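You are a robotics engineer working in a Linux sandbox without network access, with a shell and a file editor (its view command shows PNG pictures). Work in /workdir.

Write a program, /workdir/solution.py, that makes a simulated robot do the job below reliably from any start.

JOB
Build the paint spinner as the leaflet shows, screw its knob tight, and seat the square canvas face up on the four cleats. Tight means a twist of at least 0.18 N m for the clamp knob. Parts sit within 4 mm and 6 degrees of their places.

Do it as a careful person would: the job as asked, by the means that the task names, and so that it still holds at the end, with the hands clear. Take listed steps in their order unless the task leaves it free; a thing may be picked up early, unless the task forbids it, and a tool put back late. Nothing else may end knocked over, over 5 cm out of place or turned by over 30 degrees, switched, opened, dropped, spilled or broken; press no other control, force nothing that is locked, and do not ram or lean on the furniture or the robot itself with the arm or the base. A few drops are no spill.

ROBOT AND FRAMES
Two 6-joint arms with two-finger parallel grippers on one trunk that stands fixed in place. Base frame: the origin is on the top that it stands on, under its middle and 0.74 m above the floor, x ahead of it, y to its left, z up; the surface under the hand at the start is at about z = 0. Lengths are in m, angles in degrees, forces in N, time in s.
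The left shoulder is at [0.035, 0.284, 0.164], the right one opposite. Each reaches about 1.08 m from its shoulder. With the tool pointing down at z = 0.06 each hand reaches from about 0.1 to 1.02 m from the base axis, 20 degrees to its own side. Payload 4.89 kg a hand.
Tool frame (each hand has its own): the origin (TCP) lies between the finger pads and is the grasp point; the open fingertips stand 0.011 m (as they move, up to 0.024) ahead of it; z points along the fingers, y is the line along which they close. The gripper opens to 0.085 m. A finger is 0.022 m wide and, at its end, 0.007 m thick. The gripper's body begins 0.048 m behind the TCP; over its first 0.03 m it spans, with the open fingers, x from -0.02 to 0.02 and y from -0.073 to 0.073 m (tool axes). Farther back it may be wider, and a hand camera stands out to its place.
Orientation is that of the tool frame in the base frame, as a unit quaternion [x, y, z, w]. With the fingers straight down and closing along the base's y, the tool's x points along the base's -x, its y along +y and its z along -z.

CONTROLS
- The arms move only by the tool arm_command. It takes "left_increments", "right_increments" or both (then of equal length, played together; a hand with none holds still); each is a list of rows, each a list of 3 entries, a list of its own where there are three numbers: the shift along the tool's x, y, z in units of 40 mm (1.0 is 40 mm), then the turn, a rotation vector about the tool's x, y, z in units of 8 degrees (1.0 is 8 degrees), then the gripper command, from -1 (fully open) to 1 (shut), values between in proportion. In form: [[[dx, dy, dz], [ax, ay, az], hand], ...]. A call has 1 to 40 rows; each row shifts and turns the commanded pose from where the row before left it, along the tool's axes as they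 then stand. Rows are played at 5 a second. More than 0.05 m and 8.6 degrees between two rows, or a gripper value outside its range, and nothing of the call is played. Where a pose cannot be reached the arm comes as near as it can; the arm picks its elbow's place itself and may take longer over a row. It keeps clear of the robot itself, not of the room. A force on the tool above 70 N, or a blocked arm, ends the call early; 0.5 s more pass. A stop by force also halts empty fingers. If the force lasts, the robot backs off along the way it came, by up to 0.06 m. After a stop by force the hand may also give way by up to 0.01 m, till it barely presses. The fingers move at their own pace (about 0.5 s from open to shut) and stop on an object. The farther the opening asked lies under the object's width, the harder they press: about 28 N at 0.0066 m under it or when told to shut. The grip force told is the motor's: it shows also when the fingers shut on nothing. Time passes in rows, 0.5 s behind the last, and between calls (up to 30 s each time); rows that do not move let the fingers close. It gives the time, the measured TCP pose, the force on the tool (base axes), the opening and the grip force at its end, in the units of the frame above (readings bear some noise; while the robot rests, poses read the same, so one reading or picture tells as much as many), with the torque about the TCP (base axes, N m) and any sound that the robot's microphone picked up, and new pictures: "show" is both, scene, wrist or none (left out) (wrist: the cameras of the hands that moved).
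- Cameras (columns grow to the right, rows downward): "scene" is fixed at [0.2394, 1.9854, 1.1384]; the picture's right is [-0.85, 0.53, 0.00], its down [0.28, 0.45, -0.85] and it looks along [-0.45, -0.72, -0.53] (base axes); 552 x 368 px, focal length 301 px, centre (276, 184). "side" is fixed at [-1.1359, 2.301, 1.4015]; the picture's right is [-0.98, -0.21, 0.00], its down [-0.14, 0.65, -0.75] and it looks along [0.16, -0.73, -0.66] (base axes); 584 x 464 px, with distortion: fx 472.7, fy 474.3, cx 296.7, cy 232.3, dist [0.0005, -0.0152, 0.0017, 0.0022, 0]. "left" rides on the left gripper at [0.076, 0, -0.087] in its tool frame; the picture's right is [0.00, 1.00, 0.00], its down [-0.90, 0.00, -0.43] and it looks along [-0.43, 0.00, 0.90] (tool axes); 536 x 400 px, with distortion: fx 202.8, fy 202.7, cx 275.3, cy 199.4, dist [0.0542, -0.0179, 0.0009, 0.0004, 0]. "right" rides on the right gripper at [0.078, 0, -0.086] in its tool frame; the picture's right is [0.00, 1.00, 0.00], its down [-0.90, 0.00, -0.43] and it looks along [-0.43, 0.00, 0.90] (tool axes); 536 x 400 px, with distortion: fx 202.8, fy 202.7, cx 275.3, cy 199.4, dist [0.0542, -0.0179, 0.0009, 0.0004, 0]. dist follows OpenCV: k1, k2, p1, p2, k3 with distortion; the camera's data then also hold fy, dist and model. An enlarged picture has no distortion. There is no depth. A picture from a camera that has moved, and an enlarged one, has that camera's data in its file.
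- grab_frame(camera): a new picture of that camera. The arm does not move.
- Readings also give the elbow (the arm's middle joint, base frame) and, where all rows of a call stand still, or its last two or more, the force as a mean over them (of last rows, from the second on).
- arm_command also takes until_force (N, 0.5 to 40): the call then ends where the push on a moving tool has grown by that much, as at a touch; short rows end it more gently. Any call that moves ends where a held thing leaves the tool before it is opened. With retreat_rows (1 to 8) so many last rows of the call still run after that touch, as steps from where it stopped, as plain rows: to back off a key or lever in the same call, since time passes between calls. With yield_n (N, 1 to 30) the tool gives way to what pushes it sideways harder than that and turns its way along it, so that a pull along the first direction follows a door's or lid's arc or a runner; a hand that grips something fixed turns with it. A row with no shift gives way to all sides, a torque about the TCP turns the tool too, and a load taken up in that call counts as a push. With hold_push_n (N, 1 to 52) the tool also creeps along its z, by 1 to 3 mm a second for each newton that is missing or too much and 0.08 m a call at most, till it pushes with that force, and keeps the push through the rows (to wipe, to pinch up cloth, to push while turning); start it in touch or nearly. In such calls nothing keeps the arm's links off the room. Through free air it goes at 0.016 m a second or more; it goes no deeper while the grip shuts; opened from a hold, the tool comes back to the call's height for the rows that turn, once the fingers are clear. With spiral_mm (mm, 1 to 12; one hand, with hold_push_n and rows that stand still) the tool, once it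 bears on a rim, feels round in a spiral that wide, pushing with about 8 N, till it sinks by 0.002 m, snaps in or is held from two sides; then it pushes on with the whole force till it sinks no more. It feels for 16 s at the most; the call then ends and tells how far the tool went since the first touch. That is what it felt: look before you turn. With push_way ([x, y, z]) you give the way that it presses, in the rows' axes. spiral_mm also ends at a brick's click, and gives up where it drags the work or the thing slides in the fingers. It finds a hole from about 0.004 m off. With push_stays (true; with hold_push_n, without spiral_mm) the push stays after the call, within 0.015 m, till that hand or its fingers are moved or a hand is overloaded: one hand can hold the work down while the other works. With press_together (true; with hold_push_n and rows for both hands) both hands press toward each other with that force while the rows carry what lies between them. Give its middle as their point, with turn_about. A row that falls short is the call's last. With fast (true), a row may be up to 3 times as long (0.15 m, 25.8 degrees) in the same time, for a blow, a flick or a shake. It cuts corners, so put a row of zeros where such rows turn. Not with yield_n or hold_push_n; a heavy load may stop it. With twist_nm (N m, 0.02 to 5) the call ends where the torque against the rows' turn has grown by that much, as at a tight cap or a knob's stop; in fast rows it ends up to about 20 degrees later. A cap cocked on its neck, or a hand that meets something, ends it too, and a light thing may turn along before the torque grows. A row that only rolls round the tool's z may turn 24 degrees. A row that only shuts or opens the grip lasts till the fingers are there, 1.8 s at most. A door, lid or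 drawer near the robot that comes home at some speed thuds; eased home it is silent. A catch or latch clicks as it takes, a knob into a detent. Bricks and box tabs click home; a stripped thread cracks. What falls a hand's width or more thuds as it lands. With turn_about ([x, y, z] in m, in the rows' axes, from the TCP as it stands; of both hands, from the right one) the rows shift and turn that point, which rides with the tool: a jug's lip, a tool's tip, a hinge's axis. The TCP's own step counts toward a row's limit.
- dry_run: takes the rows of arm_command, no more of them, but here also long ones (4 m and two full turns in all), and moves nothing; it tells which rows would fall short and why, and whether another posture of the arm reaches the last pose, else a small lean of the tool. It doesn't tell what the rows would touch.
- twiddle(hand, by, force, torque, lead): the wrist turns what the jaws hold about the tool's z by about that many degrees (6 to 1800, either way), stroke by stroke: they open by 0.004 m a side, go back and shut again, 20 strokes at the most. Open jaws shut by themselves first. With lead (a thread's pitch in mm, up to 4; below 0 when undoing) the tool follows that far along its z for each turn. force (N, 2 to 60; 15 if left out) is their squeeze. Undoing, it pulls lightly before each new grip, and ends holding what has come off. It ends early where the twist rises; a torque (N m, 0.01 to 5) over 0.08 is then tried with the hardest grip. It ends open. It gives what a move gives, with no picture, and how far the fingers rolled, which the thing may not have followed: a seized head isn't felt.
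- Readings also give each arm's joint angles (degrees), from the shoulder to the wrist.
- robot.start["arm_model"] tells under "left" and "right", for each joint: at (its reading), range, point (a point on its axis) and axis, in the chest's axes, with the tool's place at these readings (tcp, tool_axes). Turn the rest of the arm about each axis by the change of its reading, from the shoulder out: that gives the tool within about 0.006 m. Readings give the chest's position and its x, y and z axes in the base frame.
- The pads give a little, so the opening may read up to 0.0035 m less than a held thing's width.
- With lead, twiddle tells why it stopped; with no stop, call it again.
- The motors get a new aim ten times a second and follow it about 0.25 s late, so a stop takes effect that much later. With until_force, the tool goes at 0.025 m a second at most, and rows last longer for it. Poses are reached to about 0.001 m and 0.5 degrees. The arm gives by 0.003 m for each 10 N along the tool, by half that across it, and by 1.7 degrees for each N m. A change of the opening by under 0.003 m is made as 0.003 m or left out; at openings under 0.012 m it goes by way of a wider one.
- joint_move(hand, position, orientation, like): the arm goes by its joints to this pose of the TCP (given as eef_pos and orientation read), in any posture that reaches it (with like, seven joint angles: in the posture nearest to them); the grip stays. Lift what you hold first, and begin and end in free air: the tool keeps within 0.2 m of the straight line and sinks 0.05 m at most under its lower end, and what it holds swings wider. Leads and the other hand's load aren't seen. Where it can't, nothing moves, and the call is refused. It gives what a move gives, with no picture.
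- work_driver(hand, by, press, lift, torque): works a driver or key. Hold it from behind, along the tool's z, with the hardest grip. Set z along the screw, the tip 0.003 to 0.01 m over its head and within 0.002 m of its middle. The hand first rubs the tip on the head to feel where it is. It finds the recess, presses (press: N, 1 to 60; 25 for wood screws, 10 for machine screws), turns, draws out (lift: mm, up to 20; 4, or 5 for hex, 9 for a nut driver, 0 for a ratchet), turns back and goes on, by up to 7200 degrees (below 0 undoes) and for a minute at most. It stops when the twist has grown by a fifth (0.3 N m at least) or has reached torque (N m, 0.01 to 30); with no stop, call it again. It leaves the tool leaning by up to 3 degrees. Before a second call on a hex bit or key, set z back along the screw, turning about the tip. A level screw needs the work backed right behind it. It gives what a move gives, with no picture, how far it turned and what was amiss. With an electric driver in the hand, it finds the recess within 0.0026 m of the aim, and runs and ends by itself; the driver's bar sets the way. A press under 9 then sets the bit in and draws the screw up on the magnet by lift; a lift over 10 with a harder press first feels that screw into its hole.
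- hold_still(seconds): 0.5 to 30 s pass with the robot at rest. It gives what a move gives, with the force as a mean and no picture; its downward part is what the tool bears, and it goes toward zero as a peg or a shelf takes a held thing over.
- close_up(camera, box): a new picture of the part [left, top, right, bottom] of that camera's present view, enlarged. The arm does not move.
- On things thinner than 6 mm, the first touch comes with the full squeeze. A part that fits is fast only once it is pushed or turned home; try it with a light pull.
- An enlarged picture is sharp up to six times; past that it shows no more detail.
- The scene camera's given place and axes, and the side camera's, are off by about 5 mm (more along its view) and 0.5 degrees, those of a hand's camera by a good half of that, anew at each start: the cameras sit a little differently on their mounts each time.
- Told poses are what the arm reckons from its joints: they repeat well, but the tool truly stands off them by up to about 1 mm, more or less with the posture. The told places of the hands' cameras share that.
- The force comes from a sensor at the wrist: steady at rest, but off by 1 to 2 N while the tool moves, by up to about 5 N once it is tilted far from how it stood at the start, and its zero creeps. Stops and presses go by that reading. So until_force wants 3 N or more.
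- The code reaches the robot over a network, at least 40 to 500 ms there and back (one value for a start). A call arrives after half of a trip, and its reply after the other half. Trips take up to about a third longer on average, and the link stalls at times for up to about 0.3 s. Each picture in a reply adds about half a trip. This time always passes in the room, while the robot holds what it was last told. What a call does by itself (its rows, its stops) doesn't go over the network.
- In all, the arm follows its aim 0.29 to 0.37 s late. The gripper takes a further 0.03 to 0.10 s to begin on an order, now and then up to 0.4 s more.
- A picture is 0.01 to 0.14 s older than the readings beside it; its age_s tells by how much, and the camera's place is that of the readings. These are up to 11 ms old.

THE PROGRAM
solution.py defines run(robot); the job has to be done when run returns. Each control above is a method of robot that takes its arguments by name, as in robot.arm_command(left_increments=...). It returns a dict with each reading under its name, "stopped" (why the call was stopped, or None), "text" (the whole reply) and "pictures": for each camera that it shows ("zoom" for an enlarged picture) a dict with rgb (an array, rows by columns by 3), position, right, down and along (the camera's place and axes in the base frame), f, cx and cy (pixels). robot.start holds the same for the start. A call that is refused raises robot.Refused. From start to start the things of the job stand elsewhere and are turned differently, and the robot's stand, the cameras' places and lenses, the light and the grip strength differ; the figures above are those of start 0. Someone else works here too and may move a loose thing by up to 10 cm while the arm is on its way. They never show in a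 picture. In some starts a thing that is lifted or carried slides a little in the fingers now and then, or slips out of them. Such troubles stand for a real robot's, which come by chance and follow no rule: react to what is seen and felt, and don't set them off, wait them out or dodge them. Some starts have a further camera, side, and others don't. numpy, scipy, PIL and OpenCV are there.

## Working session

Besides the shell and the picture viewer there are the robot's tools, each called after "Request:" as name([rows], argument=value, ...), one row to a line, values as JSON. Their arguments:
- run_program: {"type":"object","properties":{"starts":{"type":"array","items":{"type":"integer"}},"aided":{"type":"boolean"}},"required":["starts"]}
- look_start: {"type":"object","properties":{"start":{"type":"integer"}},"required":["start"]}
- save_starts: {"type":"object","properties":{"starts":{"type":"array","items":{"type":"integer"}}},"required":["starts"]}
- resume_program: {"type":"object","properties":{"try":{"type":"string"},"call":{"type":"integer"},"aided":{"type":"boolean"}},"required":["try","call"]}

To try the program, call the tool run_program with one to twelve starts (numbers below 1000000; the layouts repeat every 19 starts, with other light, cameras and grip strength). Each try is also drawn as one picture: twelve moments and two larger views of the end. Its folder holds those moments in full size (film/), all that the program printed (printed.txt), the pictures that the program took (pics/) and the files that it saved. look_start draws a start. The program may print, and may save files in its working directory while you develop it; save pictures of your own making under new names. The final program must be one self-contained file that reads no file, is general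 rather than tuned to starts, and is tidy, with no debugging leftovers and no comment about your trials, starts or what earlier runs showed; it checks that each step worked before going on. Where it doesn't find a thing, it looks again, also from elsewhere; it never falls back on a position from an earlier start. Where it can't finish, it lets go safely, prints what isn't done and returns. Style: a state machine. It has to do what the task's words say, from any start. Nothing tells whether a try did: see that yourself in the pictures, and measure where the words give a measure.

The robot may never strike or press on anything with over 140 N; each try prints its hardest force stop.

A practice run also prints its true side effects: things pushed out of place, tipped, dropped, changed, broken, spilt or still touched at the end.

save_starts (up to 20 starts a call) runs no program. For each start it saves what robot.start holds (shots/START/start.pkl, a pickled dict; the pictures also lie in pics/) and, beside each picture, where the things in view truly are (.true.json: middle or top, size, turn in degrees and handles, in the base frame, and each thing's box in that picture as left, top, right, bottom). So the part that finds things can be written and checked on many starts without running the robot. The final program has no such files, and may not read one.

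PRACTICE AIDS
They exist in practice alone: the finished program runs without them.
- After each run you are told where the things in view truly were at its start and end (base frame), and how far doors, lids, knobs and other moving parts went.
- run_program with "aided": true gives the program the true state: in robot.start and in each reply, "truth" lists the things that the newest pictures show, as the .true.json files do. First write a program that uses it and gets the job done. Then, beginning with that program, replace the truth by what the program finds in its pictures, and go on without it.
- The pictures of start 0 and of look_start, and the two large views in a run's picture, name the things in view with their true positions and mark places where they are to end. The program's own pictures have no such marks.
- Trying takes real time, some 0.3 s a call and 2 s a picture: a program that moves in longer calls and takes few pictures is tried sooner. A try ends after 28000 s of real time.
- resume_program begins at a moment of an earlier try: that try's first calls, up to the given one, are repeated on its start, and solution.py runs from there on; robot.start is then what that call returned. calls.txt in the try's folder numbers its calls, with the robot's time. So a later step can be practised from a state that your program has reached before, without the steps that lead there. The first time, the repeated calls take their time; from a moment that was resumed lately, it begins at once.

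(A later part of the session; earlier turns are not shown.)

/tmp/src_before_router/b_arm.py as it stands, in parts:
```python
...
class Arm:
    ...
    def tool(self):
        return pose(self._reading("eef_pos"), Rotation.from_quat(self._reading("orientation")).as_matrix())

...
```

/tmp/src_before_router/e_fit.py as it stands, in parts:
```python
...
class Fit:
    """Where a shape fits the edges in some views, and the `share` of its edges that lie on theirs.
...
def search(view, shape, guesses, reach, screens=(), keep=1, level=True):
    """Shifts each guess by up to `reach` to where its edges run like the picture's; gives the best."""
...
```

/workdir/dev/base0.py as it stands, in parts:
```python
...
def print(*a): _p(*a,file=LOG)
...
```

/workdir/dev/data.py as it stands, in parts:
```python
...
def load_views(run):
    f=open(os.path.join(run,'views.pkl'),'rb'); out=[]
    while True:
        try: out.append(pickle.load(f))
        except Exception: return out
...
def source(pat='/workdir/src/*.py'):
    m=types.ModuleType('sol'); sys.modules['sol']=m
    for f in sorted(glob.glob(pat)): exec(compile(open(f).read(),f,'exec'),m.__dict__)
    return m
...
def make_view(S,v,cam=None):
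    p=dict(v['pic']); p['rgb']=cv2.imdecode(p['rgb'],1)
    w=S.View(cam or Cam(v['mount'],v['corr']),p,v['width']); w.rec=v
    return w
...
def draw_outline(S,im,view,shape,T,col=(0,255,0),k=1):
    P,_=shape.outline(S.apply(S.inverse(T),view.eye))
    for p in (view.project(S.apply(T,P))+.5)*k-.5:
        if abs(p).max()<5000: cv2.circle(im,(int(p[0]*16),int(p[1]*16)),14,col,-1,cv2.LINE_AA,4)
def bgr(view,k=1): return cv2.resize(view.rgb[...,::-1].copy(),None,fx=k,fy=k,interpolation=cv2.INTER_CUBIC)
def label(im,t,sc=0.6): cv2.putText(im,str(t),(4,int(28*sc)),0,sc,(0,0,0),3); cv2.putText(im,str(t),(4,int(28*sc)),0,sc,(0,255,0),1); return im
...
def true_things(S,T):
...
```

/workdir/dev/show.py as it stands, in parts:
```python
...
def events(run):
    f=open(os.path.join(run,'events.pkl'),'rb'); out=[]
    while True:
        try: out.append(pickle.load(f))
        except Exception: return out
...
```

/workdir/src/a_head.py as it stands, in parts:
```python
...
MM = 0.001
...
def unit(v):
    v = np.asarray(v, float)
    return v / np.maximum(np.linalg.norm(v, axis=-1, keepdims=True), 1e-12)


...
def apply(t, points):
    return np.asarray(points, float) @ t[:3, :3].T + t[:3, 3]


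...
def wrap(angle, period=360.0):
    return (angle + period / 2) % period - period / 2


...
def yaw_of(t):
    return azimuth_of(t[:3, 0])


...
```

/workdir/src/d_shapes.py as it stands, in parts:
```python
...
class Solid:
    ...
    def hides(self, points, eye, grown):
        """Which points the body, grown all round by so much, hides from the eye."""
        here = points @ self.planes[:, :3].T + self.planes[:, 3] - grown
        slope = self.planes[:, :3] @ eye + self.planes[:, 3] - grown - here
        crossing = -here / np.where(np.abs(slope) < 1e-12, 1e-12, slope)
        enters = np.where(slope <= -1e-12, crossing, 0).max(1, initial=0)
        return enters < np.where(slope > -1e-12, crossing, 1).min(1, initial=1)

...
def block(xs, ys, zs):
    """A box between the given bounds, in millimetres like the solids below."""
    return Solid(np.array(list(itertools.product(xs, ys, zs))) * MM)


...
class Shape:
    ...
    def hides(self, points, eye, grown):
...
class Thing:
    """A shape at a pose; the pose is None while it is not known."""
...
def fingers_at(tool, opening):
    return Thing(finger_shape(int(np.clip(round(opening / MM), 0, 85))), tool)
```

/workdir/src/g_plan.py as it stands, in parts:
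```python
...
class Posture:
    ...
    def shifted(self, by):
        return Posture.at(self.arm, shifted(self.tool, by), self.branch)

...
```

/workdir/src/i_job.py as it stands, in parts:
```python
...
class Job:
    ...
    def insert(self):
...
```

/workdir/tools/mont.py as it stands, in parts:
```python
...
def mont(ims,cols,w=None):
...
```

```bash
cd /workdir && cat src/e_fit.py && sed -n 1,250p src/d_shapes.py
```

```text
# ---------------------------------------------------------------------------- fitting shapes to views

def sample(image, pixels):
    grid = np.ascontiguousarray(pixels, np.float32)
    return cv2.remap(image, grid, None, cv2.INTER_LINEAR, borderMode=cv2.BORDER_CONSTANT)


def showing(view, shape, place, screens=()):
    """The edge points of a shape that show in a view, their pixels, and the edges' normals there."""
    points, tangents = shape.outline(apply(inverse(place), view.eye))
    points, tangents = apply(place, points), tangents @ place[:3, :3].T
    pixels = view.project(points)
    keep = view.inside(pixels)
    for screen in (view.fingers, *screens):
        keep[keep] = ~screen.hides(points[keep], view.eye)
    along = unit(view.project(points[keep] + 1e-4 * tangents[keep]) - pixels[keep])
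    return points[keep], pixels[keep], along[:, ::-1] * (1, -1)


def nearest_edges(view, pixels, normals, reach):
    """How far along each normal the likeliest edge lies, in pixels, and how sure it is (0 to 1)."""
    blur = max(1.0, reach / 5)
    offsets = np.linspace(-reach - 1, reach + 1, 2 * int(reach / blur * 1.3 + 2) + 1)
    across, down = (sample(slope, pixels[:, None] + offsets[:, None] * normals[:, None]) for slope in view.slopes(blur))
    nx, ny = normals[:, :1, None], normals[:, 1:, None]
    step, skew = np.linalg.norm(across * nx + down * ny, axis=2), np.linalg.norm(down * nx - across * ny, axis=2)
    before, here, after = step[:, :-2], step[:, 1:-1], step[:, 2:]
    strength = np.maximum(here - 1.5 * skew[:, 1:-1] - 0.6, 0) * (here > before) * (here >= after)
    sureness = strength / (strength + 1.5)
    best = np.arange(len(pixels)), np.argmax(sureness * np.exp(-(offsets[1:-1] / reach) ** 2), axis=1)
    between = (after - before)[best] / np.maximum(2 * (2 * here - before - after)[best], 1e-6)
    return offsets[1:-1][best[1]] + np.clip(between, -0.5, 0.5) * (offsets[1] - offsets[0]), sureness[best]


def edge_planes(view, shape, place, screens, reach):
    """Edge points, the planes through the eye in which they are seen to lie, and the sureness."""
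    points, pixels, normals = showing(view, shape, place, screens)
    if len(points) < 4:
        return np.empty((0, 3)), np.empty((0, 4)), np.empty(0)
    offsets, sureness = nearest_edges(view, pixels, normals, max(2.5, reach / view.pixel_size(points.mean(0))))
    level = ((pixels - view.centre) * normals).sum(1) + offsets
    planes = unit(np.c_[normals, -level / view.focal]) @ view.pose[:3, :3].T
    return points, np.c_[planes, -planes @ view.eye], sureness


class Fit:
    """Where a shape fits the edges in some views, and the `share` of its edges that lie on theirs.

    `leeway` tells how far it may plausibly be from the guess: three shifts and three turns, along
    and about the columns of `axes`.
    """

    def __init__(self, views, shape, guess, leeway, screens=(), reach=1.5 * MM, axes=np.eye(3)):
        self.pose = guess
        pivot = apply(guess, shape.middle)
        scale = np.kron(np.eye(2), axes) * np.r_[leeway[:3], np.radians(leeway[3:])]
        finest = max(0.45 * MM, 2 * min(view.pixel_size(pivot) for view in views))
        change = np.zeros(6)
        for span in (*np.geomspace(max(reach, finest), finest, 4 + int(reach / (1.5 * MM))), finest):
            found = [edge_planes(view, shape, self.pose, screens, span) for view in views]
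            points, planes, sureness = (np.concatenate(column) for column in zip(*found))
            points = apply(inverse(self.pose), points)
            for _ in range(4):
                placed = apply(self.pose, points)
                misses = (placed * planes[:, :3]).sum(1) + planes[:, 3]
                weights = sureness / (1 + (3 * misses / span) ** 2) * 400 / finest ** 2 / max(len(points), 100)
                slopes = np.c_[planes[:, :3], np.cross(placed - apply(self.pose, shape.middle), planes[:, :3])] @ scale
                change -= np.linalg.solve(slopes.T * weights @ slopes + np.eye(6), slopes.T @ (weights * misses) + change)
                shift, spin = np.split(scale @ change, 2)
                self.pose = pose(pivot + shift, turn(np.degrees(spin))) @ shifted(guess, -pivot)
        self.count = len(points)
        self.share = float(np.sum(np.minimum(3 * sureness, 1) * np.exp(-(misses / finest) ** 2)) / max(len(points), 30))


def search(view, shape, guesses, reach, screens=(), keep=1, level=True):
    """Shifts each guess by up to `reach` to where its edges run like the picture's; gives the best."""
    middle = apply(guesses[0], shape.middle)
    cell = max(1.0, max(0.6 * MM, reach / 25) / view.pixel_size(middle))
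    steps = int(np.ceil(reach / view.pixel_size(middle) / cell))
    runs = cv2.resize(edge_directions(*view.slopes(0.6 * cell)), None, None, 1 / cell, 1 / cell, cv2.INTER_AREA)
    runs = np.pad(runs.transpose(2, 0, 1), ((0, 0), (steps, steps + 2), (steps, steps + 2)))
    windows = np.lib.stride_tricks.sliding_window_view(runs, (2 * steps + 1,) * 2, axis=(1, 2))
    results = []
    for guess in guesses:
        _, pixels, normals = showing(view, shape, guess, screens)
        column, row = ((pixels + 0.5) / cell).astype(int).T
        nx, ny = np.float32(normals.T)
        score = np.tensordot(np.array([nx ** 2 - ny ** 2, 2 * nx * ny]), windows[:, row, column]) / max(len(nx), 30)
        offset = (np.array(np.unravel_index(score.argmax(), score.shape))[::-1] - steps) * cell
        middle = apply(guess, shape.middle)
        if level:
            shift = view.on_level(view.project(middle) + offset, middle[2]) - middle
        else:
            shift = view.pose[:3, :2] @ offset * view.pixel_size(middle)
        results.append((score.max(), shifted(guess, shift)))
    return [place for _, place in sorted(results, key=lambda result: -result[0])[:keep]]


def silhouette(view, thing):
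    mask = np.zeros(view.rgb.shape[:2], np.uint8)
    for solid in thing.shape.solids:
        pixels = np.clip(view.project(apply(thing.pose, solid.corners)), -5000, 5000)
        cv2.fillConvexPoly(mask, cv2.convexHull(np.int32(pixels.round())), 1)
    return mask


def merit(view, shape, fit, screens=()):
    """How well a fit is borne out (0 to 1): by its edges, its colour, and how much of it shows."""
    area = silhouette(view, Thing(shape, fit.pose))
    for screen in (view.fingers, *screens):
        area[silhouette(view, screen) > 0] = 0
    coloured = (area & view.mask(shape.colour)).sum() / max(area.sum(), 1)
    shown = fit.count / max(len(shape.outline(apply(inverse(fit.pose), view.eye))[0]), 1)
    return fit.share * min(1.0, coloured / 0.55) * min(1.0, shown / 0.6)


# ------------------------------------------------------------------------------------------ shapes

class Solid:
    """A convex body, given by its corners."""

    def __init__(self, corners):
        hull = ConvexHull(corners)
        self.corners, self.triangles = hull.points[hull.vertices], hull.points[hull.simplices]
        self.planes = hull.equations[np.unique(hull.equations.round(4), axis=0, return_index=True)[1]]
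        self.middle = (self.corners.min(0) + self.corners.max(0)) / 2
        self.radius = np.linalg.norm(self.corners - self.middle, axis=1).max()

    def distance(self, points):
        """A lower bound of each point's distance; it is negative inside."""
        return (points @ self.planes[:, :3].T + self.planes[:, 3]).max(1)

    def hides(self, points, eye, grown):
        """Which points the body, grown all round by so much, hides from the eye."""
        here = points @ self.planes[:, :3].T + self.planes[:, 3] - grown
        slope = self.planes[:, :3] @ eye + self.planes[:, 3] - grown - here
        crossing = -here / np.where(np.abs(slope) < 1e-12, 1e-12, slope)
        enters = np.where(slope <= -1e-12, crossing, 0).max(1, initial=0)
        return enters < np.where(slope > -1e-12, crossing, 1).min(1, initial=1)

    def edges(self):
        touches = np.abs(self.corners @ self.planes[:, :3].T + self.planes[:, 3]) < 1e-6
        return [(self.corners[a], self.corners[b]) for a, b in itertools.combinations(range(len(touches)), 2)
                if (touches[a] & touches[b]).sum() >= 2]

    def skin(self, spacing):
        """Points all over the surface."""
        points = [self.corners]
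        for a, b, c in self.triangles:
            n = int(np.ceil(max(norm(b - a), norm(c - a), norm(c - b)) / spacing * 1.3))
            i, j = np.nonzero(np.add.outer(np.arange(n + 1), np.arange(n + 1)) <= n)
            points.append(a + np.outer(i / n, b - a) + np.outer(j / n, c - a))
        points = np.vstack(points)
        return points[np.unique(np.round(points / (0.7 * spacing)), axis=0, return_index=True)[1]]


def block(xs, ys, zs):
    """A box between the given bounds, in millimetres like the solids below."""
    return Solid(np.array(list(itertools.product(xs, ys, zs))) * MM)


def prism(outline, ends, axis=2):
    return Solid(np.array([np.insert(np.array(corner, float), axis, end) for corner in outline for end in ends]) * MM)


def lathe(profile, at=(0, 0), sides=24):
    """A turned body; the profile lists (radius, height)."""
    rim = np.array([heading(a) for a in np.arange(sides) * 360 / sides])
    return Solid(np.vstack([rim * r + (*at, z) for r, z in profile]) * MM)


class Shape:
    """A rigid thing as convex solids, with the edges that show in pictures.

    `turned` are profiles about its z axis, `blocks` solids with sharp edges, `bulk` solids whose
    edges do not show; `rings` (x, radius, z) and `lines` are further edges, all in millimetres.
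    """

    def __init__(self, name, colour=None, turned=(), blocks=(), bulk=(), rings=(), lines=(), symmetry=0):
        self.name, self.colour, self.symmetry = name, colour, symmetry
        self.solids = [lathe(profile) for profile in turned] + list(blocks) + list(bulk)
        self.corners = np.vstack([solid.corners for solid in self.solids])
        self.middle = (self.corners.min(0) + self.corners.max(0)) / 2
        self.height = self.corners[:, 2].max()
        self.radius = np.linalg.norm(self.corners - self.middle, axis=1).max()
        spacing = np.clip(self.radius / 14, 1.5 * MM, 4 * MM)
        points, tangents, flanks = [np.empty((0, 3))], [np.empty((0, 3))], [np.empty((0, 3))]
        for x, r, z in np.array(list(rings) + [(0, *p) for profile in turned for p in profile]).reshape(-1, 3) * MM:
            count = max(16, int(2 * np.pi * r / spacing))
            rim = np.array([heading(a) for a in np.arange(count) * 360 / count])
            points.append(rim * r + (x, 0, z))
            tangents.append(np.cross(UP, rim))
        for a, b in [edge for solid in blocks for edge in solid.edges()] + list(np.array(lines) * MM):
            points.append(self._spread(a, b, spacing))
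            tangents.append(np.tile(unit(b - a), (len(points[-1]), 1)))
        for profile in turned:
            for a, b in zip(np.array(profile[:-1]) * MM, np.array(profile[1:]) * MM):
                along = self._spread(a, b, spacing)
                flanks.append(np.c_[along, np.full(len(along), (b[0] - a[0]) / (b[1] - a[1]))])
        self.points, self.tangents, self.flanks = np.vstack(points), np.vstack(tangents), np.vstack(flanks)

    @staticmethod
    def _spread(a, b, spacing):
        count = int(round(norm(b - a) / spacing))
        return a + np.outer((np.arange(count) + 0.5) / max(count, 1), b - a)

    def skin(self):
        return np.vstack([solid.skin(0.012 if self.radius > 0.06 else 0.008) for solid in self.solids])

    def outline(self, eye):
        """The points of its edges that show from this eye, and the edges' directions, in its frame."""
        r, z, slope = self.flanks.T
        cosine = (r + slope * (eye[2] - z)) / max(norm(eye[:2]), 1e-6)
        r, z, slope, cosine = (np.tile(v[np.abs(cosine) < 0.95], 2) for v in (r, z, slope, cosine))
        angle = np.arctan2(eye[1], eye[0]) + np.arccos(cosine) * np.repeat((-1, 1), len(r) // 2)
        rim = np.c_[np.cos(angle), np.sin(angle), 0 * angle]
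        points = np.vstack([self.points, rim * r[:, None] + np.outer(z, UP)])
        tangents = np.vstack([self.tangents, unit(rim * slope[:, None] + UP)])
        shows = ~self.hides(points, eye, -0.06 * MM)
        return points[shows], tangents[shows]

    def hides(self, points, eye, grown):
        hidden, rays = np.zeros(len(points), bool), unit(points - eye)
        for solid in self.solids:
            to = solid.middle - eye
            near = ~hidden & (to @ to - (rays @ to) ** 2 < (solid.radius + 2 * abs(grown)) ** 2)
            if near.any():
                hidden[near] = solid.hides(points[near], eye, grown)
        return hidden

    def distance(self, points):
        return np.min([solid.distance(points) for solid in self.solids], axis=0)


ARM_HOLES = (48, 69, 90, 111)       # mm from the middle of an arm; the cleats go into the second
HOLE_RINGS = ((5.6, 12), (4.25, 10.7), (4.25, 0))
THREAD_PITCH = 1.25                 # mm


def arm_shape(name, colour, notch_up):
    low, high = (0, 6) if notch_up else (6, 12)
    face = 12 if notch_up else 0
    sides = [((-122, 12 - face), (122, 12 - face)), ((-11.5, 6), (11.5, 6))]
    sides += [((s * x, z), (s * x2, z2)) for s in (-1, 1)
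              for x, z, x2, z2 in ((11.5, face, 122, face), (122, 0, 122, 12), (11.5, 6, 11.5, face))]
    lines = [((x, y, z), (x2, y, z2)) for y in (-11, 11) for (x, z), (x2, z2) in sides]
    lines += [((s * x, -11, z), (s * x, 11, z)) for s in (-1, 1) for x, z in ((122, 0), (122, 12), (11.5, face))]
    return Shape(name, colour, symmetry=180, lines=lines,
                 bulk=[block((-122, -11.5), (-11, 11), (0, 12)), block((11.5, 122), (-11, 11), (0, 12)),
                       block((-12, 12), (-11, 11), (low, high))],
                 rings=[(s * x, r, z) for s in (-1, 1) for x in ARM_HOLES for r, z in HOLE_RINGS]
                 + [(0, 4.4, high), (0, 5.7, low)])


def square(half, z):
    corners = [(-half, -half, z), (half, -half, z), (half, half, z), (-half, half, z)]
    return list(zip(corners, corners[1:] + corners[:1]))


FOOT = Shape("foot", "blue", turned=[[(67.5, 0), (67.5, 7), (30, 19)], [(17, 19), (17, 24)],
                                     [(6, 24), (6, 54.5), (4.5, 56)]])
SPINDLE_TIP = Shape("spindle", turned=[[(6, 54.5), (4.5, 56)]])
BEARING = Shape("bearing", "grey", turned=[[(15.9, 0), (15.9, 10)]],
                rings=[(0, 7.2, 0), (0, 15.9, 3.4), (0, 15.9, 6.6), (0, 7.2, 10)])
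LUG = np.array([(x, y, z) for near, z in ((11.5, 32), (11.5, 39.7), (13.3, 42.5))
                for x, y in ((near, near), (near, 26.1), (26.1, near))]) * MM
HUB = Shape("hub", "teal", symmetry=90, rings=[(0, 7.5, 0)],
            turned=[[(14.8, 0), (14.8, 25.5)], [(29, 25.5), (29, 32)], [(4, 32), (4, 58.5), (3.1, 59.5)]],
            blocks=[Solid(LUG * (a, b, 1)) for a in (-1, 1) for b in (-1, 1)])
LOWER_ARM = arm_shape("lower arm", "white", notch_up=True)
UPPER_ARM = arm_shape("upper arm", "yellow", notch_up=False)
HOLE = Shape("hole", bulk=[block((-6, 6), (-6, 6), (10, 10.6))], rings=[(0, r, z) for r, z in HOLE_RINGS[:2]])
WASHER = Shape("washer", "brass", turned=[[(15, 0), (15.5, 0.5), (15.5, 3.5), (15, 4)]],
               rings=[(0, 5.5, 0), (0, 5.5, 4)])
KNOB = Shape("knob", "black", turned=[[(9, 0), (9, 4.6)], [(17.6, 4.6), (17.3, 16)]], rings=[(0, 5.2, 0), (0, 4.3, 16)])
CLEAT = Shape("cleat", "red", turned=[[(2.6, 0), (3.95, 1.4), (3.95, 10.9)], [(9.35, 10.9), (9.35, 34.4)],
                                      [(13.6, 34.4), (13.4, 37.6)], [(5, 37.6), (5, 45.1), (2, 48)]])
CANVAS = Shape("canvas", "white", symmetry=90, blocks=[block((-75.3, 75.3), (-75.3, 75.3), (0, 17))],
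               lines=square(55, 0)      # the short edges count several times, for the view along the face
               + 4 * [((x, y, 0), (x, y, 17)) for x in (-75.3, 75.3) for y in (-75.3, 75.3)])

BOARD_SIZE = np.array([330, 820, 9]) * MM
WASHER_STAND = np.array([-110, -180, 17]) * MM
RACK = pose(np.array([93.5, -250, 85]) * MM, turn((0, 0, -90)) @ turn((90, 0, 0)))       # how the board's rack holds the canvas
BUSHES = Shape("bushes", bulk=[lathe([(12.5, 9), (12.5, 21)], (-30, y), 8) for y in (-170, -225, -280, -335)])
BOARD = Shape("board", blocks=[block((-165, 165), (-410, 410), (0, 9))], bulk=BUSHES.solids
              + [lathe([(6, 9), (6, 34)], (-100, 290), 8), lathe([(11, 9), (11, 17), (3, 28)], (-110, -180), 8)]
              + [block((x, x + 8), (-300, -200), (9, 34)) for x in (67.5, 94.5)])
LEAFLETS = Shape("leaflets", bulk=[prism([(168, 0), (168, 8), (345, 270), (385, 270), (385, 0)], (-275, 760), axis=1)])
ROOM = Shape("room", bulk=[block((-450, 400), (-800, 900), (-500, 0)), block((375, 900), (-1500, 1500), (0, 1500)),
                           block((-1200, 900), (-1300, -745), (0, 1500))])
MAST = Shape("camera mast", bulk=[lathe([(48, 0), (48, 45), (35, 95)], sides=12), block((-75, 88), (-32, 32), (90, 135)),
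                                  prism([(-22, 100), (28, 100), (-90, 950), (-150, 950)], (-24, 24), axis=1)])


@functools.cache
def finger_shape(opening):
    """The fingers and the palm in the tool frame, opened to so many whole millimetres."""
    half, tip = opening / 2, fingertip_reach(opening * MM) / MM
    knuckle = np.interp(opening, (0, 45, 85), (62, 68, 69)), np.interp(opening, (0, 45, 85), (-69, -80, -93))
    pad = [(half, tip), (half + 7.5, tip), (half + 7.5, tip - 38), (half, tip - 38)]
    joint = [(half + y, tip - z) for y, z in ((2, 20), (9, 20), (31, 46), (31, 56), (2, 52))]
    link = [(half + 2, tip - 39), (half + 13, tip - 39), (half + 14, tip - 48), (19, -82), (6, -76)]
    lever = [(half + 19, tip - 50), (half + 31, tip - 50), knuckle, (30, -92), (30, -76)]
    fingers = [prism([(side * y, z) for y, z in outline], (-x, x), axis=0)
               for side in (-1, 1) for outline, x in ((pad, 11), (joint, 13.5), (link, 19.5), (lever, 14))]
    return Shape("fingers", bulk=fingers + [block((-35, 35), (-39, 39), (-105, -68))])


WRIST = Shape("wrist and camera", bulk=[
    lathe([(40, -160), (40, -95)], sides=12), block((-57, -36), (-18, 18), (-124, -75)),
    prism([(62, -92), (88, -78), (102, -104), (38, -134), (38, -116)], (-15, 15), axis=1)])


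class Thing:
    """A shape at a pose; the pose is None while it is not known."""

    def __init__(self, shape, place=None):
        self.shape, self.name, self.pose = shape, shape.name, place

    @property
    def middle(self):
        return apply(self.pose, self.shape.middle)

    @property
    def corners(self):
        return apply(self.pose, self.shape.corners)

    def hides(self, points, eye, grown=0.7 * MM):
        back = inverse(self.pose)
        return self.shape.hides(apply(back, points), apply(back, eye), grown)

    def distance(self, points):
        return self.shape.distance(apply(inverse(self.pose), points))


class Group:
    """Things that keep their places to each other, to be fitted as one shape."""

    def __init__(self, things):
        self.things, self.middle = things, things[0].middle

    def outline(self, eye):
        pieces = []
        for thing in self.things:
            points, tangents = thing.shape.outline(apply(inverse(thing.pose), eye))
            piece = np.c_[apply(thing.pose, points), tangents @ thing.pose[:3, :3].T]
            for other in self.things:
                if other is not thing:
                    piece = piece[~other.hides(piece[:, :3], eye, -0.06 * MM)]
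            pieces.append(piece)
        return np.hsplit(np.vstack(pieces), 2)


def most_like(shape, place, model):
    """Of the poses in which a shape looks just as at `place`, the one turned most like `model`."""
    relative = place[:3, :3].T @ model[:3, :3]
    spin = np.degrees(np.arctan2(relative[1, 0] - relative[0, 1], relative[0, 0] + relative[1, 1]))
    return place @ upright((0, 0, 0), spin - wrap(spin, shape.symmetry) if shape.symmetry else spin)


def fingers_at(tool, opening):
    return Thing(finger_shape(int(np.clip(round(opening / MM), 0, 85))), tool)
```

```bash
cd /workdir && cat src/a_head.py | sed -n 1,107p && cat src/c_cam.py && cat dev/data.py dev/rec.py
```

```text
"""Builds the paint spinner of the leaflet, tightens its knob and seats the canvas on the cleats.

Poses are 4 x 4 matrices in the base frame, lengths are in metres, angles in degrees.  A part's own
frame has its origin in the middle of its underside and z pointing up, as it sits in the spinner.
"""
import collections
import contextlib
import enum
import functools
import itertools
from typing import NamedTuple

import cv2
import numpy as np
from scipy.optimize import least_squares
from scipy.spatial import ConvexHull
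from scipy.spatial.distance import cdist
from scipy.spatial.transform import Rotation

MM = 0.001
UP = np.array([0.0, 0.0, 1.0])


class Trouble(Exception):
    """A step did not work out."""


class Dropped(Trouble):
    """The held part has left the fingers."""


# ---------------------------------------------------------------------------------------- geometry

def unit(v):
    v = np.asarray(v, float)
    return v / np.maximum(np.linalg.norm(v, axis=-1, keepdims=True), 1e-12)


def norm(v):
    return float(np.linalg.norm(v))


def pose(position=(0, 0, 0), rotation=np.eye(3)):
    result = np.eye(4)
    result[:3, :3], result[:3, 3] = rotation, position
    return result


def inverse(t):
    return pose(-t[:3, :3].T @ t[:3, 3], t[:3, :3].T)


def apply(t, points):
    return np.asarray(points, float) @ t[:3, :3].T + t[:3, 3]


def shifted(t, by):
    return pose(t[:3, 3] + by, t[:3, :3])


def turn(vector):
    """The rotation matrix of a rotation vector given in degrees."""
    return cv2.Rodrigues(np.radians(np.asarray(vector, float)))[0]


def turn_vector(rotation):
    return Rotation.from_matrix(rotation).as_rotvec(degrees=True)


def heading(azimuth):
    return np.array([np.cos(np.radians(azimuth)), np.sin(np.radians(azimuth)), 0.0])


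def azimuth_of(v):
    return float(np.degrees(np.arctan2(v[1], v[0])))


def angle_between(a, b):
    return float(np.degrees(np.arccos(np.clip(unit(a) @ unit(b), -1, 1))))


def swing(a, b):
    """The shortest rotation that takes direction a to direction b."""
    axis = np.cross(a, b)
    return turn(unit(axis if norm(axis) > 1e-9 else (1, 0, 0)) * angle_between(a, b))


def wrap(angle, period=360.0):
    return (angle + period / 2) % period - period / 2


def upright(position, yaw=0.0):
    return pose(position, turn((0, 0, yaw)))


def tilt_of(t):
    return angle_between(t[:3, 2], UP)


def yaw_of(t):
    return azimuth_of(t[:3, 0])


def tool_down(yaw=0.0, pitch=0.0):
    """Fingers down, the camera looking toward `yaw`; `pitch` swings the fingertips that way too."""
    return turn((0, 0, yaw)) @ turn((0, -pitch, 0)) @ np.diag([-1.0, 1.0, -1.0])


# ----------------------------------------------------------------------------------------- cameras

ANY_HUE = (-60, 300)
COLOURS = {                         # ranges of hue, saturation and value
    "red": ((-20, 18), (0.47, 1), (0.1, 1)), "teal": ((135, 196), (0.2, 1), (0.08, 1)),
    "blue": ((198, 228), (0.16, 0.7), (0.1, 0.65)), "yellow": ((39, 62), (0.6, 1), (0.3, 1)),
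    "wood": ((24, 43), (0.29, 0.6), (0.2, 1)), "brass": ((33, 65), (0.27, 1), (0.12, 1)),
    "white": (ANY_HUE, (0, 0.28), (0.4, 1)), "grey": (ANY_HUE, (0, 0.3), (0.2, 1)),
    "black": (ANY_HUE, (0, 0.36), (0, 0.58))}


def contrast(rgb, blur):
    """How brightness and colour change across and down a picture, in units of its own grain."""
    tones = cv2.GaussianBlur(np.log(np.float32(rgb) + 12), (0, 0), blur)
    tones = cv2.transform(tones, blur * np.array([[0.3, 0.4, 0.3], [1, -1, 0], [0.4, 0.4, -0.8]]))
    across, down = (cv2.Scharr(tones, -1, dx, 1 - dx) / 12.8 for dx in (1, 0))
    grain = float(1.5 * np.sqrt(np.percentile((across[::3, ::3] ** 2 + down[::3, ::3] ** 2).sum(2), 35)) + 0.02)
    return across / grain, down / grain


def edge_directions(across, down):
    """Cosine and sine of twice each edge's direction; they fade where there is no edge."""
    doubled = np.dstack([(across ** 2 - down ** 2).sum(2), 2 * (across * down).sum(2)])
    return doubled / ((across ** 2 + down ** 2).sum(2, keepdims=True) + 12)


def told_pose(picture):
    axes = np.column_stack([picture["right"], picture["down"], picture["along"]])
    return pose(picture["position"], Rotation.from_matrix(axes).as_matrix())


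class View:
    """An enlarged, undistorted picture of a hand camera, with the hand's state when it was taken."""

    def __init__(self, camera, picture, opening):
        self.camera = camera
        self.rgb = np.ascontiguousarray(picture["rgb"], np.uint8)
        self.focal, self.centre = picture["f"], np.array([picture["cx"], picture["cy"]]) - 0.5
        self.told = told_pose(picture)
        self.tool = self.told @ inverse(camera.mount)
        self.fingers = fingers_at(self.tool, opening - 1.5 * MM)
        self._slopes = {}

    @property
    def pose(self):
        return self.told @ self.camera.correction

    @property
    def eye(self):
        return self.pose[:3, 3]

    def project(self, points):
        local = apply(inverse(self.pose), points)
        return self.centre + self.focal * local[..., :2] / np.maximum(local[..., 2:], 1e-4)

    def on_level(self, pixels, z):
        """Where the rays through these pixels meet the level plane at height z."""
        flat = (np.asarray(pixels, float) - self.centre) / self.focal
        rays = np.concatenate([flat, np.ones_like(flat[..., :1])], -1) @ self.pose[:3, :3].T
        return self.eye + rays * (z - self.eye[2]) / np.minimum(rays[..., 2:], -1e-3)

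    def inside(self, pixels, border=2):
        size = np.array(self.rgb.shape[1::-1])
        return np.all((pixels > border) & (pixels < size - 1 - border), axis=-1)

    def pixel_size(self, point):
        return max(apply(inverse(self.pose), point)[2], 0.03) / self.focal

    def slopes(self, blur):
        level = int(np.clip(round(2 * np.log2(blur)), 0, 5))
        if level not in self._slopes:
            self._slopes[level] = contrast(self.rgb, 2 ** (level / 2))
        return self._slopes[level]

    def hsv(self):
        hsv = cv2.cvtColor(cv2.GaussianBlur(np.float32(self.rgb) / 255, (0, 0), 0.9), cv2.COLOR_RGB2HSV)
        hsv[..., 0] = (hsv[..., 0] + 60) % 360 - 60
        return hsv

    def rings(self):
        return ring_hints(self)

    def mask(self, colour):
        low, high = np.float32(COLOURS[colour]).T
        return cv2.inRange(self.hsv, low, high) // 255


class Camera:
    """A hand camera; `correction` is how it truly sits on its mount."""

    def __init__(self, arm, picture):
        self.arm = arm
        self.mount = inverse(arm.tool) @ told_pose(picture)
        self.correction = np.eye(4)
        self.size = np.array(picture["rgb"].shape[1::-1])
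        self.focal, self.centre = picture["f"], np.array([picture["cx"], picture["cy"]])
        self.radial = np.asarray(picture.get("dist", (0, 0)))[:2]

    def _enlarge(self, middle, share):
        half = self.size * np.clip(share, 1 / 6, 0.98) / 2
        middle = np.clip(middle, half, self.size - half)
        box = [int(round(v)) for v in (*(middle - half), *(middle + half))]
        reply = self.arm.rig.call("close_up", camera=self.arm.name, box=box)
        return View(self, reply["pictures"]["zoom"], self.arm.width)

    def look_at(self, points, margin=0.008):
        """A view that just takes in these points and a margin around them."""
        local = apply(inverse(self.arm.tool @ self.mount @ self.correction), np.atleast_2d(points))
        depth = np.maximum(local[:, 2:], 0.03)
        flat = local[:, :2] / depth
        r2 = np.minimum((flat ** 2).sum(1, keepdims=True), 2.5)
        pixels = self.centre + self.focal * flat * (1 + self.radial[0] * r2 + self.radial[1] * r2 ** 2)
        pad = self.focal * margin / depth
        low, high = np.clip((pixels - pad).min(0), 0, self.size), np.clip((pixels + pad).max(0), 0, self.size)
        return self._enlarge((low + high) / 2, ((high - low) / self.size).max())

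    def look_wide(self):
        """A view of the widest stretch that the fingers leave free."""
        return self._enlarge(np.array([self.centre[0], 0]), 0.58)

"""offline access to recorded runs"""
import pickle, glob, os, sys, types
import numpy as np, cv2
np.set_printoptions(precision=4,suppress=True,linewidth=200)
def load_views(run):
    f=open(os.path.join(run,'views.pkl'),'rb'); out=[]
    while True:
        try: out.append(pickle.load(f))
        except Exception: return out
def survey_run(s): return glob.glob(f'/workdir/runs/01[34]_start{s}')[0]
def all_truth(views):
    T={}
    for v in views:
        for t in v['truth'] or []: T[(t['name'],tuple(np.round(np.array(t['centre'])/0.004)))]=t
    return list(T.values())
def source(pat='/workdir/src/*.py'):
    m=types.ModuleType('sol'); sys.modules['sol']=m
    for f in sorted(glob.glob(pat)): exec(compile(open(f).read(),f,'exec'),m.__dict__)
    return m
class Cam:
    def __init__(s,mount,corr): s.mount=mount; s.correction=corr
def make_view(S,v,cam=None):
    p=dict(v['pic']); p['rgb']=cv2.imdecode(p['rgb'],1)
    w=S.View(cam or Cam(v['mount'],v['corr']),p,v['width']); w.rec=v
    return w
sys.path.insert(0,'/workdir/tools')
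from mont import mont
def draw_solids(S,im,view,shape,T,col=(0,255,0),k=1):
    for so in shape.solids:
        P=S.apply(T,so.skin(0.02)); P=P[S.apply(S.inverse(view.pose),P)[:,2]>0.01]
        if len(P)>2: cv2.polylines(im,[cv2.convexHull(((view.project(P)+.5)*k*16-8).astype(np.int32))],True,col,1,cv2.LINE_AA,4)
def draw_outline(S,im,view,shape,T,col=(0,255,0),k=1):
    P,_=shape.outline(S.apply(S.inverse(T),view.eye))
    for p in (view.project(S.apply(T,P))+.5)*k-.5:
        if abs(p).max()<5000: cv2.circle(im,(int(p[0]*16),int(p[1]*16)),14,col,-1,cv2.LINE_AA,4)
def bgr(view,k=1): return cv2.resize(view.rgb[...,::-1].copy(),None,fx=k,fy=k,interpolation=cv2.INTER_CUBIC)
def label(im,t,sc=0.6): cv2.putText(im,str(t),(4,int(28*sc)),0,sc,(0,0,0),3); cv2.putText(im,str(t),(4,int(28*sc)),0,sc,(0,255,0),1); return im
def ring_peaks(S,items,rs,zs,n=8,x0=0):
    """items: (view, pose, screens); strongest (r,z) rings in mm"""
    from scipy.ndimage import maximum_filter
    A=np.linspace(0,2*np.pi,90,endpoint=False); rim=np.c_[np.cos(A),np.sin(A),0*A]; tan=np.cross([0,0,1],rim)
    H=np.zeros((len(zs),len(rs))); N=H+1e-6
    for v,T in items:
        ax,ay=v.slopes(1.4)
        for i,z in enumerate(zs):
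            P=S.apply(T,(rs[:,None,None]*rim+[x0,0,z])*1e-3); p=v.project(P); t=S.unit(v.project(P+1e-4*tan@T[:3,:3].T)-p)
            gx,gy=S.sample(ax,p),S.sample(ay,p)
            a=((gx*t[...,1:]-gy*t[...,:1])**2).sum(2); b=((gx*t[...,:1]+gy*t[...,1:])**2).sum(2)
            H[i]+=(a**.25-b**.25).sum(1); N[i]+=v.inside(p).sum(1)
    H/=N; I=np.argwhere(H==maximum_filter(H,(9,7))); I=sorted(I,key=lambda k:-H[tuple(k)])[:n]
    return [(round(float(rs[j]),2),round(float(zs[i]),2),round(float(H[i,j]),2)) for i,j in I]
def true_things(S,T):
    SH={'spinner foot':S.FOOT,'thrust bearing':S.BEARING,'spinner hub':S.HUB,'brass washer':S.WASHER,'clamp knob':S.KNOB,'canvas cleat':S.CLEAT,'lower arm':S.LOWER_ARM,'upper arm':S.UPPER_ARM,'square canvas':S.CANVAS}
    out=[]
    for t in T:
        if t['name'] in SH:
            sh=SH[t['name']]; Q=S.turn((0,0,t['yaw']))
            if sh is S.CANVAS and t['tilt']>80: Q=S.turn((0,0,t['yaw']+90))@S.turn((0,-90,0))
            th=S.Thing(sh,S.pose(t['centre']-Q@sh.middle,Q)); th.truth=t; out.append(th)
    return out

# ---- development only
import pickle, time, traceback
np.set_printoptions(precision=4,suppress=True,linewidth=200)
LOG=open('log.txt','w',buffering=1)
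def log(*a): print(*a,file=LOG)
VIEWS=open('views.pkl','wb'); NV=[0]; TRUTH={}; TAG=['']; NC=[0]
_call=Rig.call
def call(self,control,**kw):
    r=_call(self,control,**kw); NC[0]+=1
    if r.get('truth') and r.get('pictures'): TRUTH['last']=r['truth']
    if control=='close_up':
        arm=self.left if kw['camera']=='left' else self.right
        p=dict(r['pictures']['zoom']); p['rgb']=cv2.imencode('.png',np.ascontiguousarray(p['rgb']))[1]
        pickle.dump(dict(i=NV[0],tag=TAG[0],pic=p,hand=arm.name,mount=arm.camera.mount,corr=arm.camera.correction,width=arm.width,truth=r.get('truth'),q=arm.joints,call=NC[0]),VIEWS); VIEWS.flush(); NV[0]+=1
    elif control!='dry_run':
        opt={k:v for k,v in kw.items() if 'increments' not in k and k not in('push_way','like','position','orientation')}
        extra=[x for x in r['text'].split('\n') if not x.startswith(('left_','right_','chest','time_s','head','left joints','right joints','stopped'))]
        if opt or r['stopped'] or extra:
            h=kw.get('hand') or ('left' if 'left_increments' in kw else 'right')
            st=r['stopped']; st='TOUCH' if st and 'changed by as much' in st else st
            log(f'  #{NC[0]}',control[:7],h,opt,r[h+'_eef_pos'],'F',r[h+'_contact_force'],'w',r[h+'_width'],st or '',extra or '')
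    return r
Rig.call=call
_rig=Rig.__init__
def rig_init(self,robot):
    pickle.dump(dict(robot.start),open('start.pkl','wb')); _rig(self,robot)
Rig.__init__=rig_init
```

```bash
cd /workdir && for r in runs/029_* runs/036_* runs/040_*; do echo -n "$r: "; grep -B1 "gauge.*canvas" $r/log.txt | sed -E 's/ +/ /g; s/(locate|gauge) (v[0-9]+ sh [0-9.]+).*\| err (\[[^]]*\]) t([0-9.]+).*/\2 \3/' | tr '\n' ' '; grep "is_seated.*canvas" $r/log.txt | sed -E 's/ +/ /g; s/.*(v[0-9]+ sh [0-9.]+ [A-Za-z]+).*\| err (\[[^]]*\]).*/ SEAT \1 \2/' | tr '\n' ' '; echo; done
```

```text
runs/029_start10: 
runs/029_start11:  v95 sh 0.59 [-1.8 -1.3 -0.2]  v96 sh 0.63 [-0.5 1.5 0.6]  SEAT v97 sh 0.71 True [-0.6 -0.4 0.6] 
runs/029_start17: 
runs/029_start9:  v118 sh 0.76 [-0. -0.2 -0.2]  v119 sh 0.77 [-0.4 0.8 0.2]  SEAT v120 sh 0.86 True [0.1 0.8 0.7] 
runs/036_start1:  v134 sh 0.58 [ 0.1 0.6 -0.3]  v135 sh 0.87 [ 0.7 0.1 -0.1]  is_seated v119 sh 0.26 False canvas None   SEAT v136 sh 0.89 True [0.6 0.1 0.1] 
runs/036_start3:  v108 sh 0.80 [-0.7 -1. -0.2]  v109 sh 0.90 [ 0.2 1.1 -0.1]  SEAT v110 sh 0.95 True [0.9 1.3 0.7] 
runs/036_start4:  v103 sh 0.58 [ 0.7 0.4 -0.3]  v104 sh 0.65 [ 1.9 -0.2 -0.3]  SEAT v105 sh 0.75 True [1.4 0.1 0.8] 
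runs/036_start5:  v94 sh 0.69 [-0.8 -0.1 -0.2]  v95 sh 0.86 [-0.2 0.3 -0.7]  SEAT v96 sh 0.85 True [-0.7 0.2 0.1] 
runs/036_start6:  v121 sh 0.79 [-0.3 -0.5 -0.3]  v122 sh 0.90 [-0.4 -0.1 -0.1]  SEAT v123 sh 0.88 True [0.2 0.2 0.3] 
runs/036_start8:  v97 sh 0.63 [ 0.4 0.6 -0.2]  v98 sh 0.77 [-0.3 -0.3 -0.8]  SEAT v99 sh 0.74 True [-0.3 0.1 -0.5] 
runs/040_start10:  v96 sh 0.73 [ 1. -1.5 -0.3]  v97 sh 0.55 [-1.8 -0.8 0.4] 
runs/040_start12:  v95 sh 0.69 [-1.2 -0.6 -0.2]  v96 sh 0.87 [0.3 1.5 0.4]  SEAT v97 sh 0.91 True [-0.1 1.2 1. ] 
runs/040_start13:  v93 sh 0.85 [ 0.4 0.5 -0.2]  v94 sh 0.80 [ 0.5 0.8 -0.6]  SEAT v95 sh 0.87 True [1.2 0.4 0.3] 
runs/040_start14:  v94 sh 0.77 [ 0.4 1.5 -0.3]  v95 sh 0.89 [-1.5 0.4 0. ]  SEAT v96 sh 0.90 True [-1.3 0.6 0.1] 
runs/040_start15:  v112 sh 0.59 [-0. -0.3 -0.2]  v113 sh 0.80 [ 0.5 -0.4 0. ]  SEAT v114 sh 0.86 True [ 0.4 -0.1 0. ] 
runs/040_start16:  v101 sh 0.67 [-0.4 -0.6 -0.2]  v102 sh 0.89 [-0.5 0.4 -0.8]  SEAT v103 sh 0.89 True [-0.9 0.2 0.5] 
runs/040_start17:  v115 sh 0.79 [-0. -0.5 -0.2]  v116 sh 0.82 [ 0.4 0.6 -0.6]  SEAT v117 sh 0.85 True [ 0.3 0. -0.3] 
runs/040_start18:  v93 sh 0.61 [-0.9 0.7 -0.2]  v94 sh 0.77 [-0.4 1. -0.1]  SEAT v95 sh 0.76 True [-0.1 1.1 0.4] 
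```

```bash
cd /workdir && export OMP_NUM_THREADS=1 OPENBLAS_NUM_THREADS=1; cat > dev/canv.py <<'EOF'
"""canvas gauge / seat cases with truth"""
import sys; sys.path.insert(0,'/workdir/dev')
from show import *
def cases(S,pats=('029','036','040')):
    out=[]
    for run in sorted(sum([glob.glob('/workdir/runs/%s_*'%p) for p in pats],[])):
        R=load_views(run); loc=None
        for e in events(run):
            if e['kind']=='locate' and R[e['v1']-1]['truth']:
                t=[t for t in R[e['v1']-1]['truth'] if t['name']=='spinner hub']
                loc=(e['after']['spinner'][:3,3]-t[0]['centre'])*(1,1,0) if t else loc
            if e['kind'] in('gauge','is_seated') and e['part']==11 and e['after']['poses'][11] is not None:
                r=R[e['v0']]; t=[t for t in r['truth'] if t['name']=='square canvas']
                if t: out.append(dict(name=run[14:],e=e,view=make_view(S,r),truth=true_things(S,t)[0],loc=loc))
    return out
if __name__=='__main__':
    S=source(); C=[c for c in cases(S) if c['e']['kind']=='gauge']; ims=[]
    for c in C:
        if c['name'] not in('029_start11','040_start10','036_start4','040_start14','040_start12','036_start3'): continue
        v=c['view']; T=S.shifted(c['truth'].pose,c['loc']); im=bgr(v,2); draw_outline(S,im,v,S.CANVAS,T,k=2)
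        ims.append(label(im,c['name'],1))
    cv2.imwrite('/tmp/m.png',mont(ims,3,640))
EOF
python3 dev/canv.py
```

```text
(no output)
```

View /tmp/m.png

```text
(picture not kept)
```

```bash
cd /workdir && export OMP_NUM_THREADS=1 OPENBLAS_NUM_THREADS=1; cat > /tmp/t.py <<'EOF'
import sys; sys.path.insert(0,'/workdir/dev')
from canv import *
S=source(); C=cases(S); MM=1e-3
class Soft(S.Shape):
    def outline(s,eye):
        p,t=super().outline(eye); keep=~s.hides(p+0.004*S.unit(p-eye),eye,-0.06*MM); return p[keep],t[keep]
def mk(cls,h,z0=0,z1=17): return cls('canvas','white',symmetry=90,blocks=[S.block((-h,h),(-h,h),(z0,z1))])
for nm,sh in [('old',S.CANVAS),('soft75.3',mk(Soft,75.3)),('soft75',mk(Soft,75)),('soft75.6',mk(Soft,75.6)),('soft75.5z',mk(Soft,75.5,0.5,16.5))]:
    E=[]
    for c in C:
        if c['e']['kind']!='gauge': continue
        b=c['e']['before']; a=[a for a in b['arms'].values() if a['load']==11][0]; tool=a['tool']; v=c['view']
        scr=[S.fingers_at(tool,a['width']),S.Thing(S.WRIST,tool)]; g=b['poses'][11]
        fits=[S.Fit([v],sh,q,(.002,.001,.002,1,3,1),scr,axes=tool[:3,:3],reach=r) for q,r in((g,3*MM),(S.search(v,sh,[g],.008,scr)[0],1.5*MM))]
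        f=max(fits,key=lambda f:f.share)
        E.append([*((S.apply(f.pose,sh.middle)-c['truth'].middle-c['loc'])*1e3),f.share,S.wrap(S.yaw_of(f.pose)-c['truth'].truth['yaw'],90)])
    E=np.array(E); print(nm,'mean',E.mean(0).round(2),'std',E.std(0).round(2)); print('   ',np.hypot(*E.T[:2]).round(1), E[:,3].round(2))
EOF
python3 /tmp/t.py
```

```text
old mean [ 0.29  0.51 -0.23  0.8   0.13] std [0.83 1.11 0.41 0.08 0.4 ]
    [3.1 1.1 1.2 2.3 1.3 0.6 0.4 1.2 0.6 2.5 0.3 2.2 0.6 1.  1.2 0.9] [0.63 0.77 0.71 0.9  0.65 0.86 0.9  0.77 0.73 0.87 0.8  0.89 0.8  0.89 0.82 0.77]
soft75.3 mean [ 0.21  0.45 -0.18  0.87  0.07] std [0.79 0.95 0.33 0.06 0.33]
    [1.5 1.1 0.9 2.4 1.1 0.6 0.4 1.1 0.5 2.7 0.4 2.2 0.3 1.  1.1 0.5] [0.95 0.82 0.85 0.91 0.7  0.9  0.93 0.79 0.81 0.89 0.9  0.92 0.83 0.92 0.88 0.88]
soft75 mean [0.63 0.1  0.44 0.86 0.04] std [1.22 1.62 0.59 0.06 0.33]
    [2.2 1.5 4.1 2.9 1.9 2.9 0.2 1.3 1.  3.2 0.9 2.7 1.3 0.9 1.6 1.4] [0.95 0.82 0.83 0.91 0.7  0.8  0.93 0.8  0.81 0.88 0.89 0.92 0.82 0.92 0.89 0.88]
soft75.6 mean [ 0.05  0.17 -1.01  0.87  0.05] std [0.84 1.47 0.39 0.06 0.34]
    [1.3 0.7 5.  2.  0.6 0.8 0.9 1.4 0.2 2.2 0.3 1.7 0.7 1.3 0.8 0.6] [0.95 0.82 0.84 0.91 0.7  0.9  0.93 0.78 0.8  0.88 0.89 0.92 0.83 0.92 0.88 0.88]
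soft75.5z mean [ 0.32  0.22 -0.21  0.86  0.05] std [0.81 1.44 0.42 0.06 0.34]
    [1.6 1.  4.6 2.3 0.9 0.7 0.5 1.  0.3 2.5 0.3 2.1 0.4 1.  1.1 0.4] [0.96 0.8  0.85 0.9  0.7  0.89 0.92 0.76 0.81 0.88 0.89 0.91 0.83 0.91 0.87 0.87]
```

```bash
cd /workdir && export OMP_NUM_THREADS=1 OPENBLAS_NUM_THREADS=1; python3 dev/show.py 36_3:108 40_12:95 40_14:94 3x600; grep -h -A0 "locate" runs/036_start3/log.txt | tail -2;  grep -h "locate" runs/040_start12/log.txt | tail -2;  grep -h "locate" runs/040_start14/log.txt | tail -2
```

```text
--
    locate v108 sh 0.80  hub [357.3  81.   72.8] t0 y145 | err [-0.7 -1.  -0.2] t0 y144.0 
    locate v89 sh 0.56  hub [381.3  72.1  72.8] t0 y136 | err [ 0.3  0.1 -0.2] t0 y45.0 
    locate v95 sh 0.69  hub [379.8  71.4  72.8] t0 y136 | err [-1.2 -0.6 -0.2] t0 y45.0 
    locate v87 sh 0.62  hub [330.3 -57.7  72.7] t0 y3 | err [-0.7  0.3 -0.3] t0 y-178.0 
    locate v94 sh 0.77  hub [331.4 -56.5  72.7] t0 y2 | err [ 0.4  1.5 -0.3] t0 y-178.0 
```

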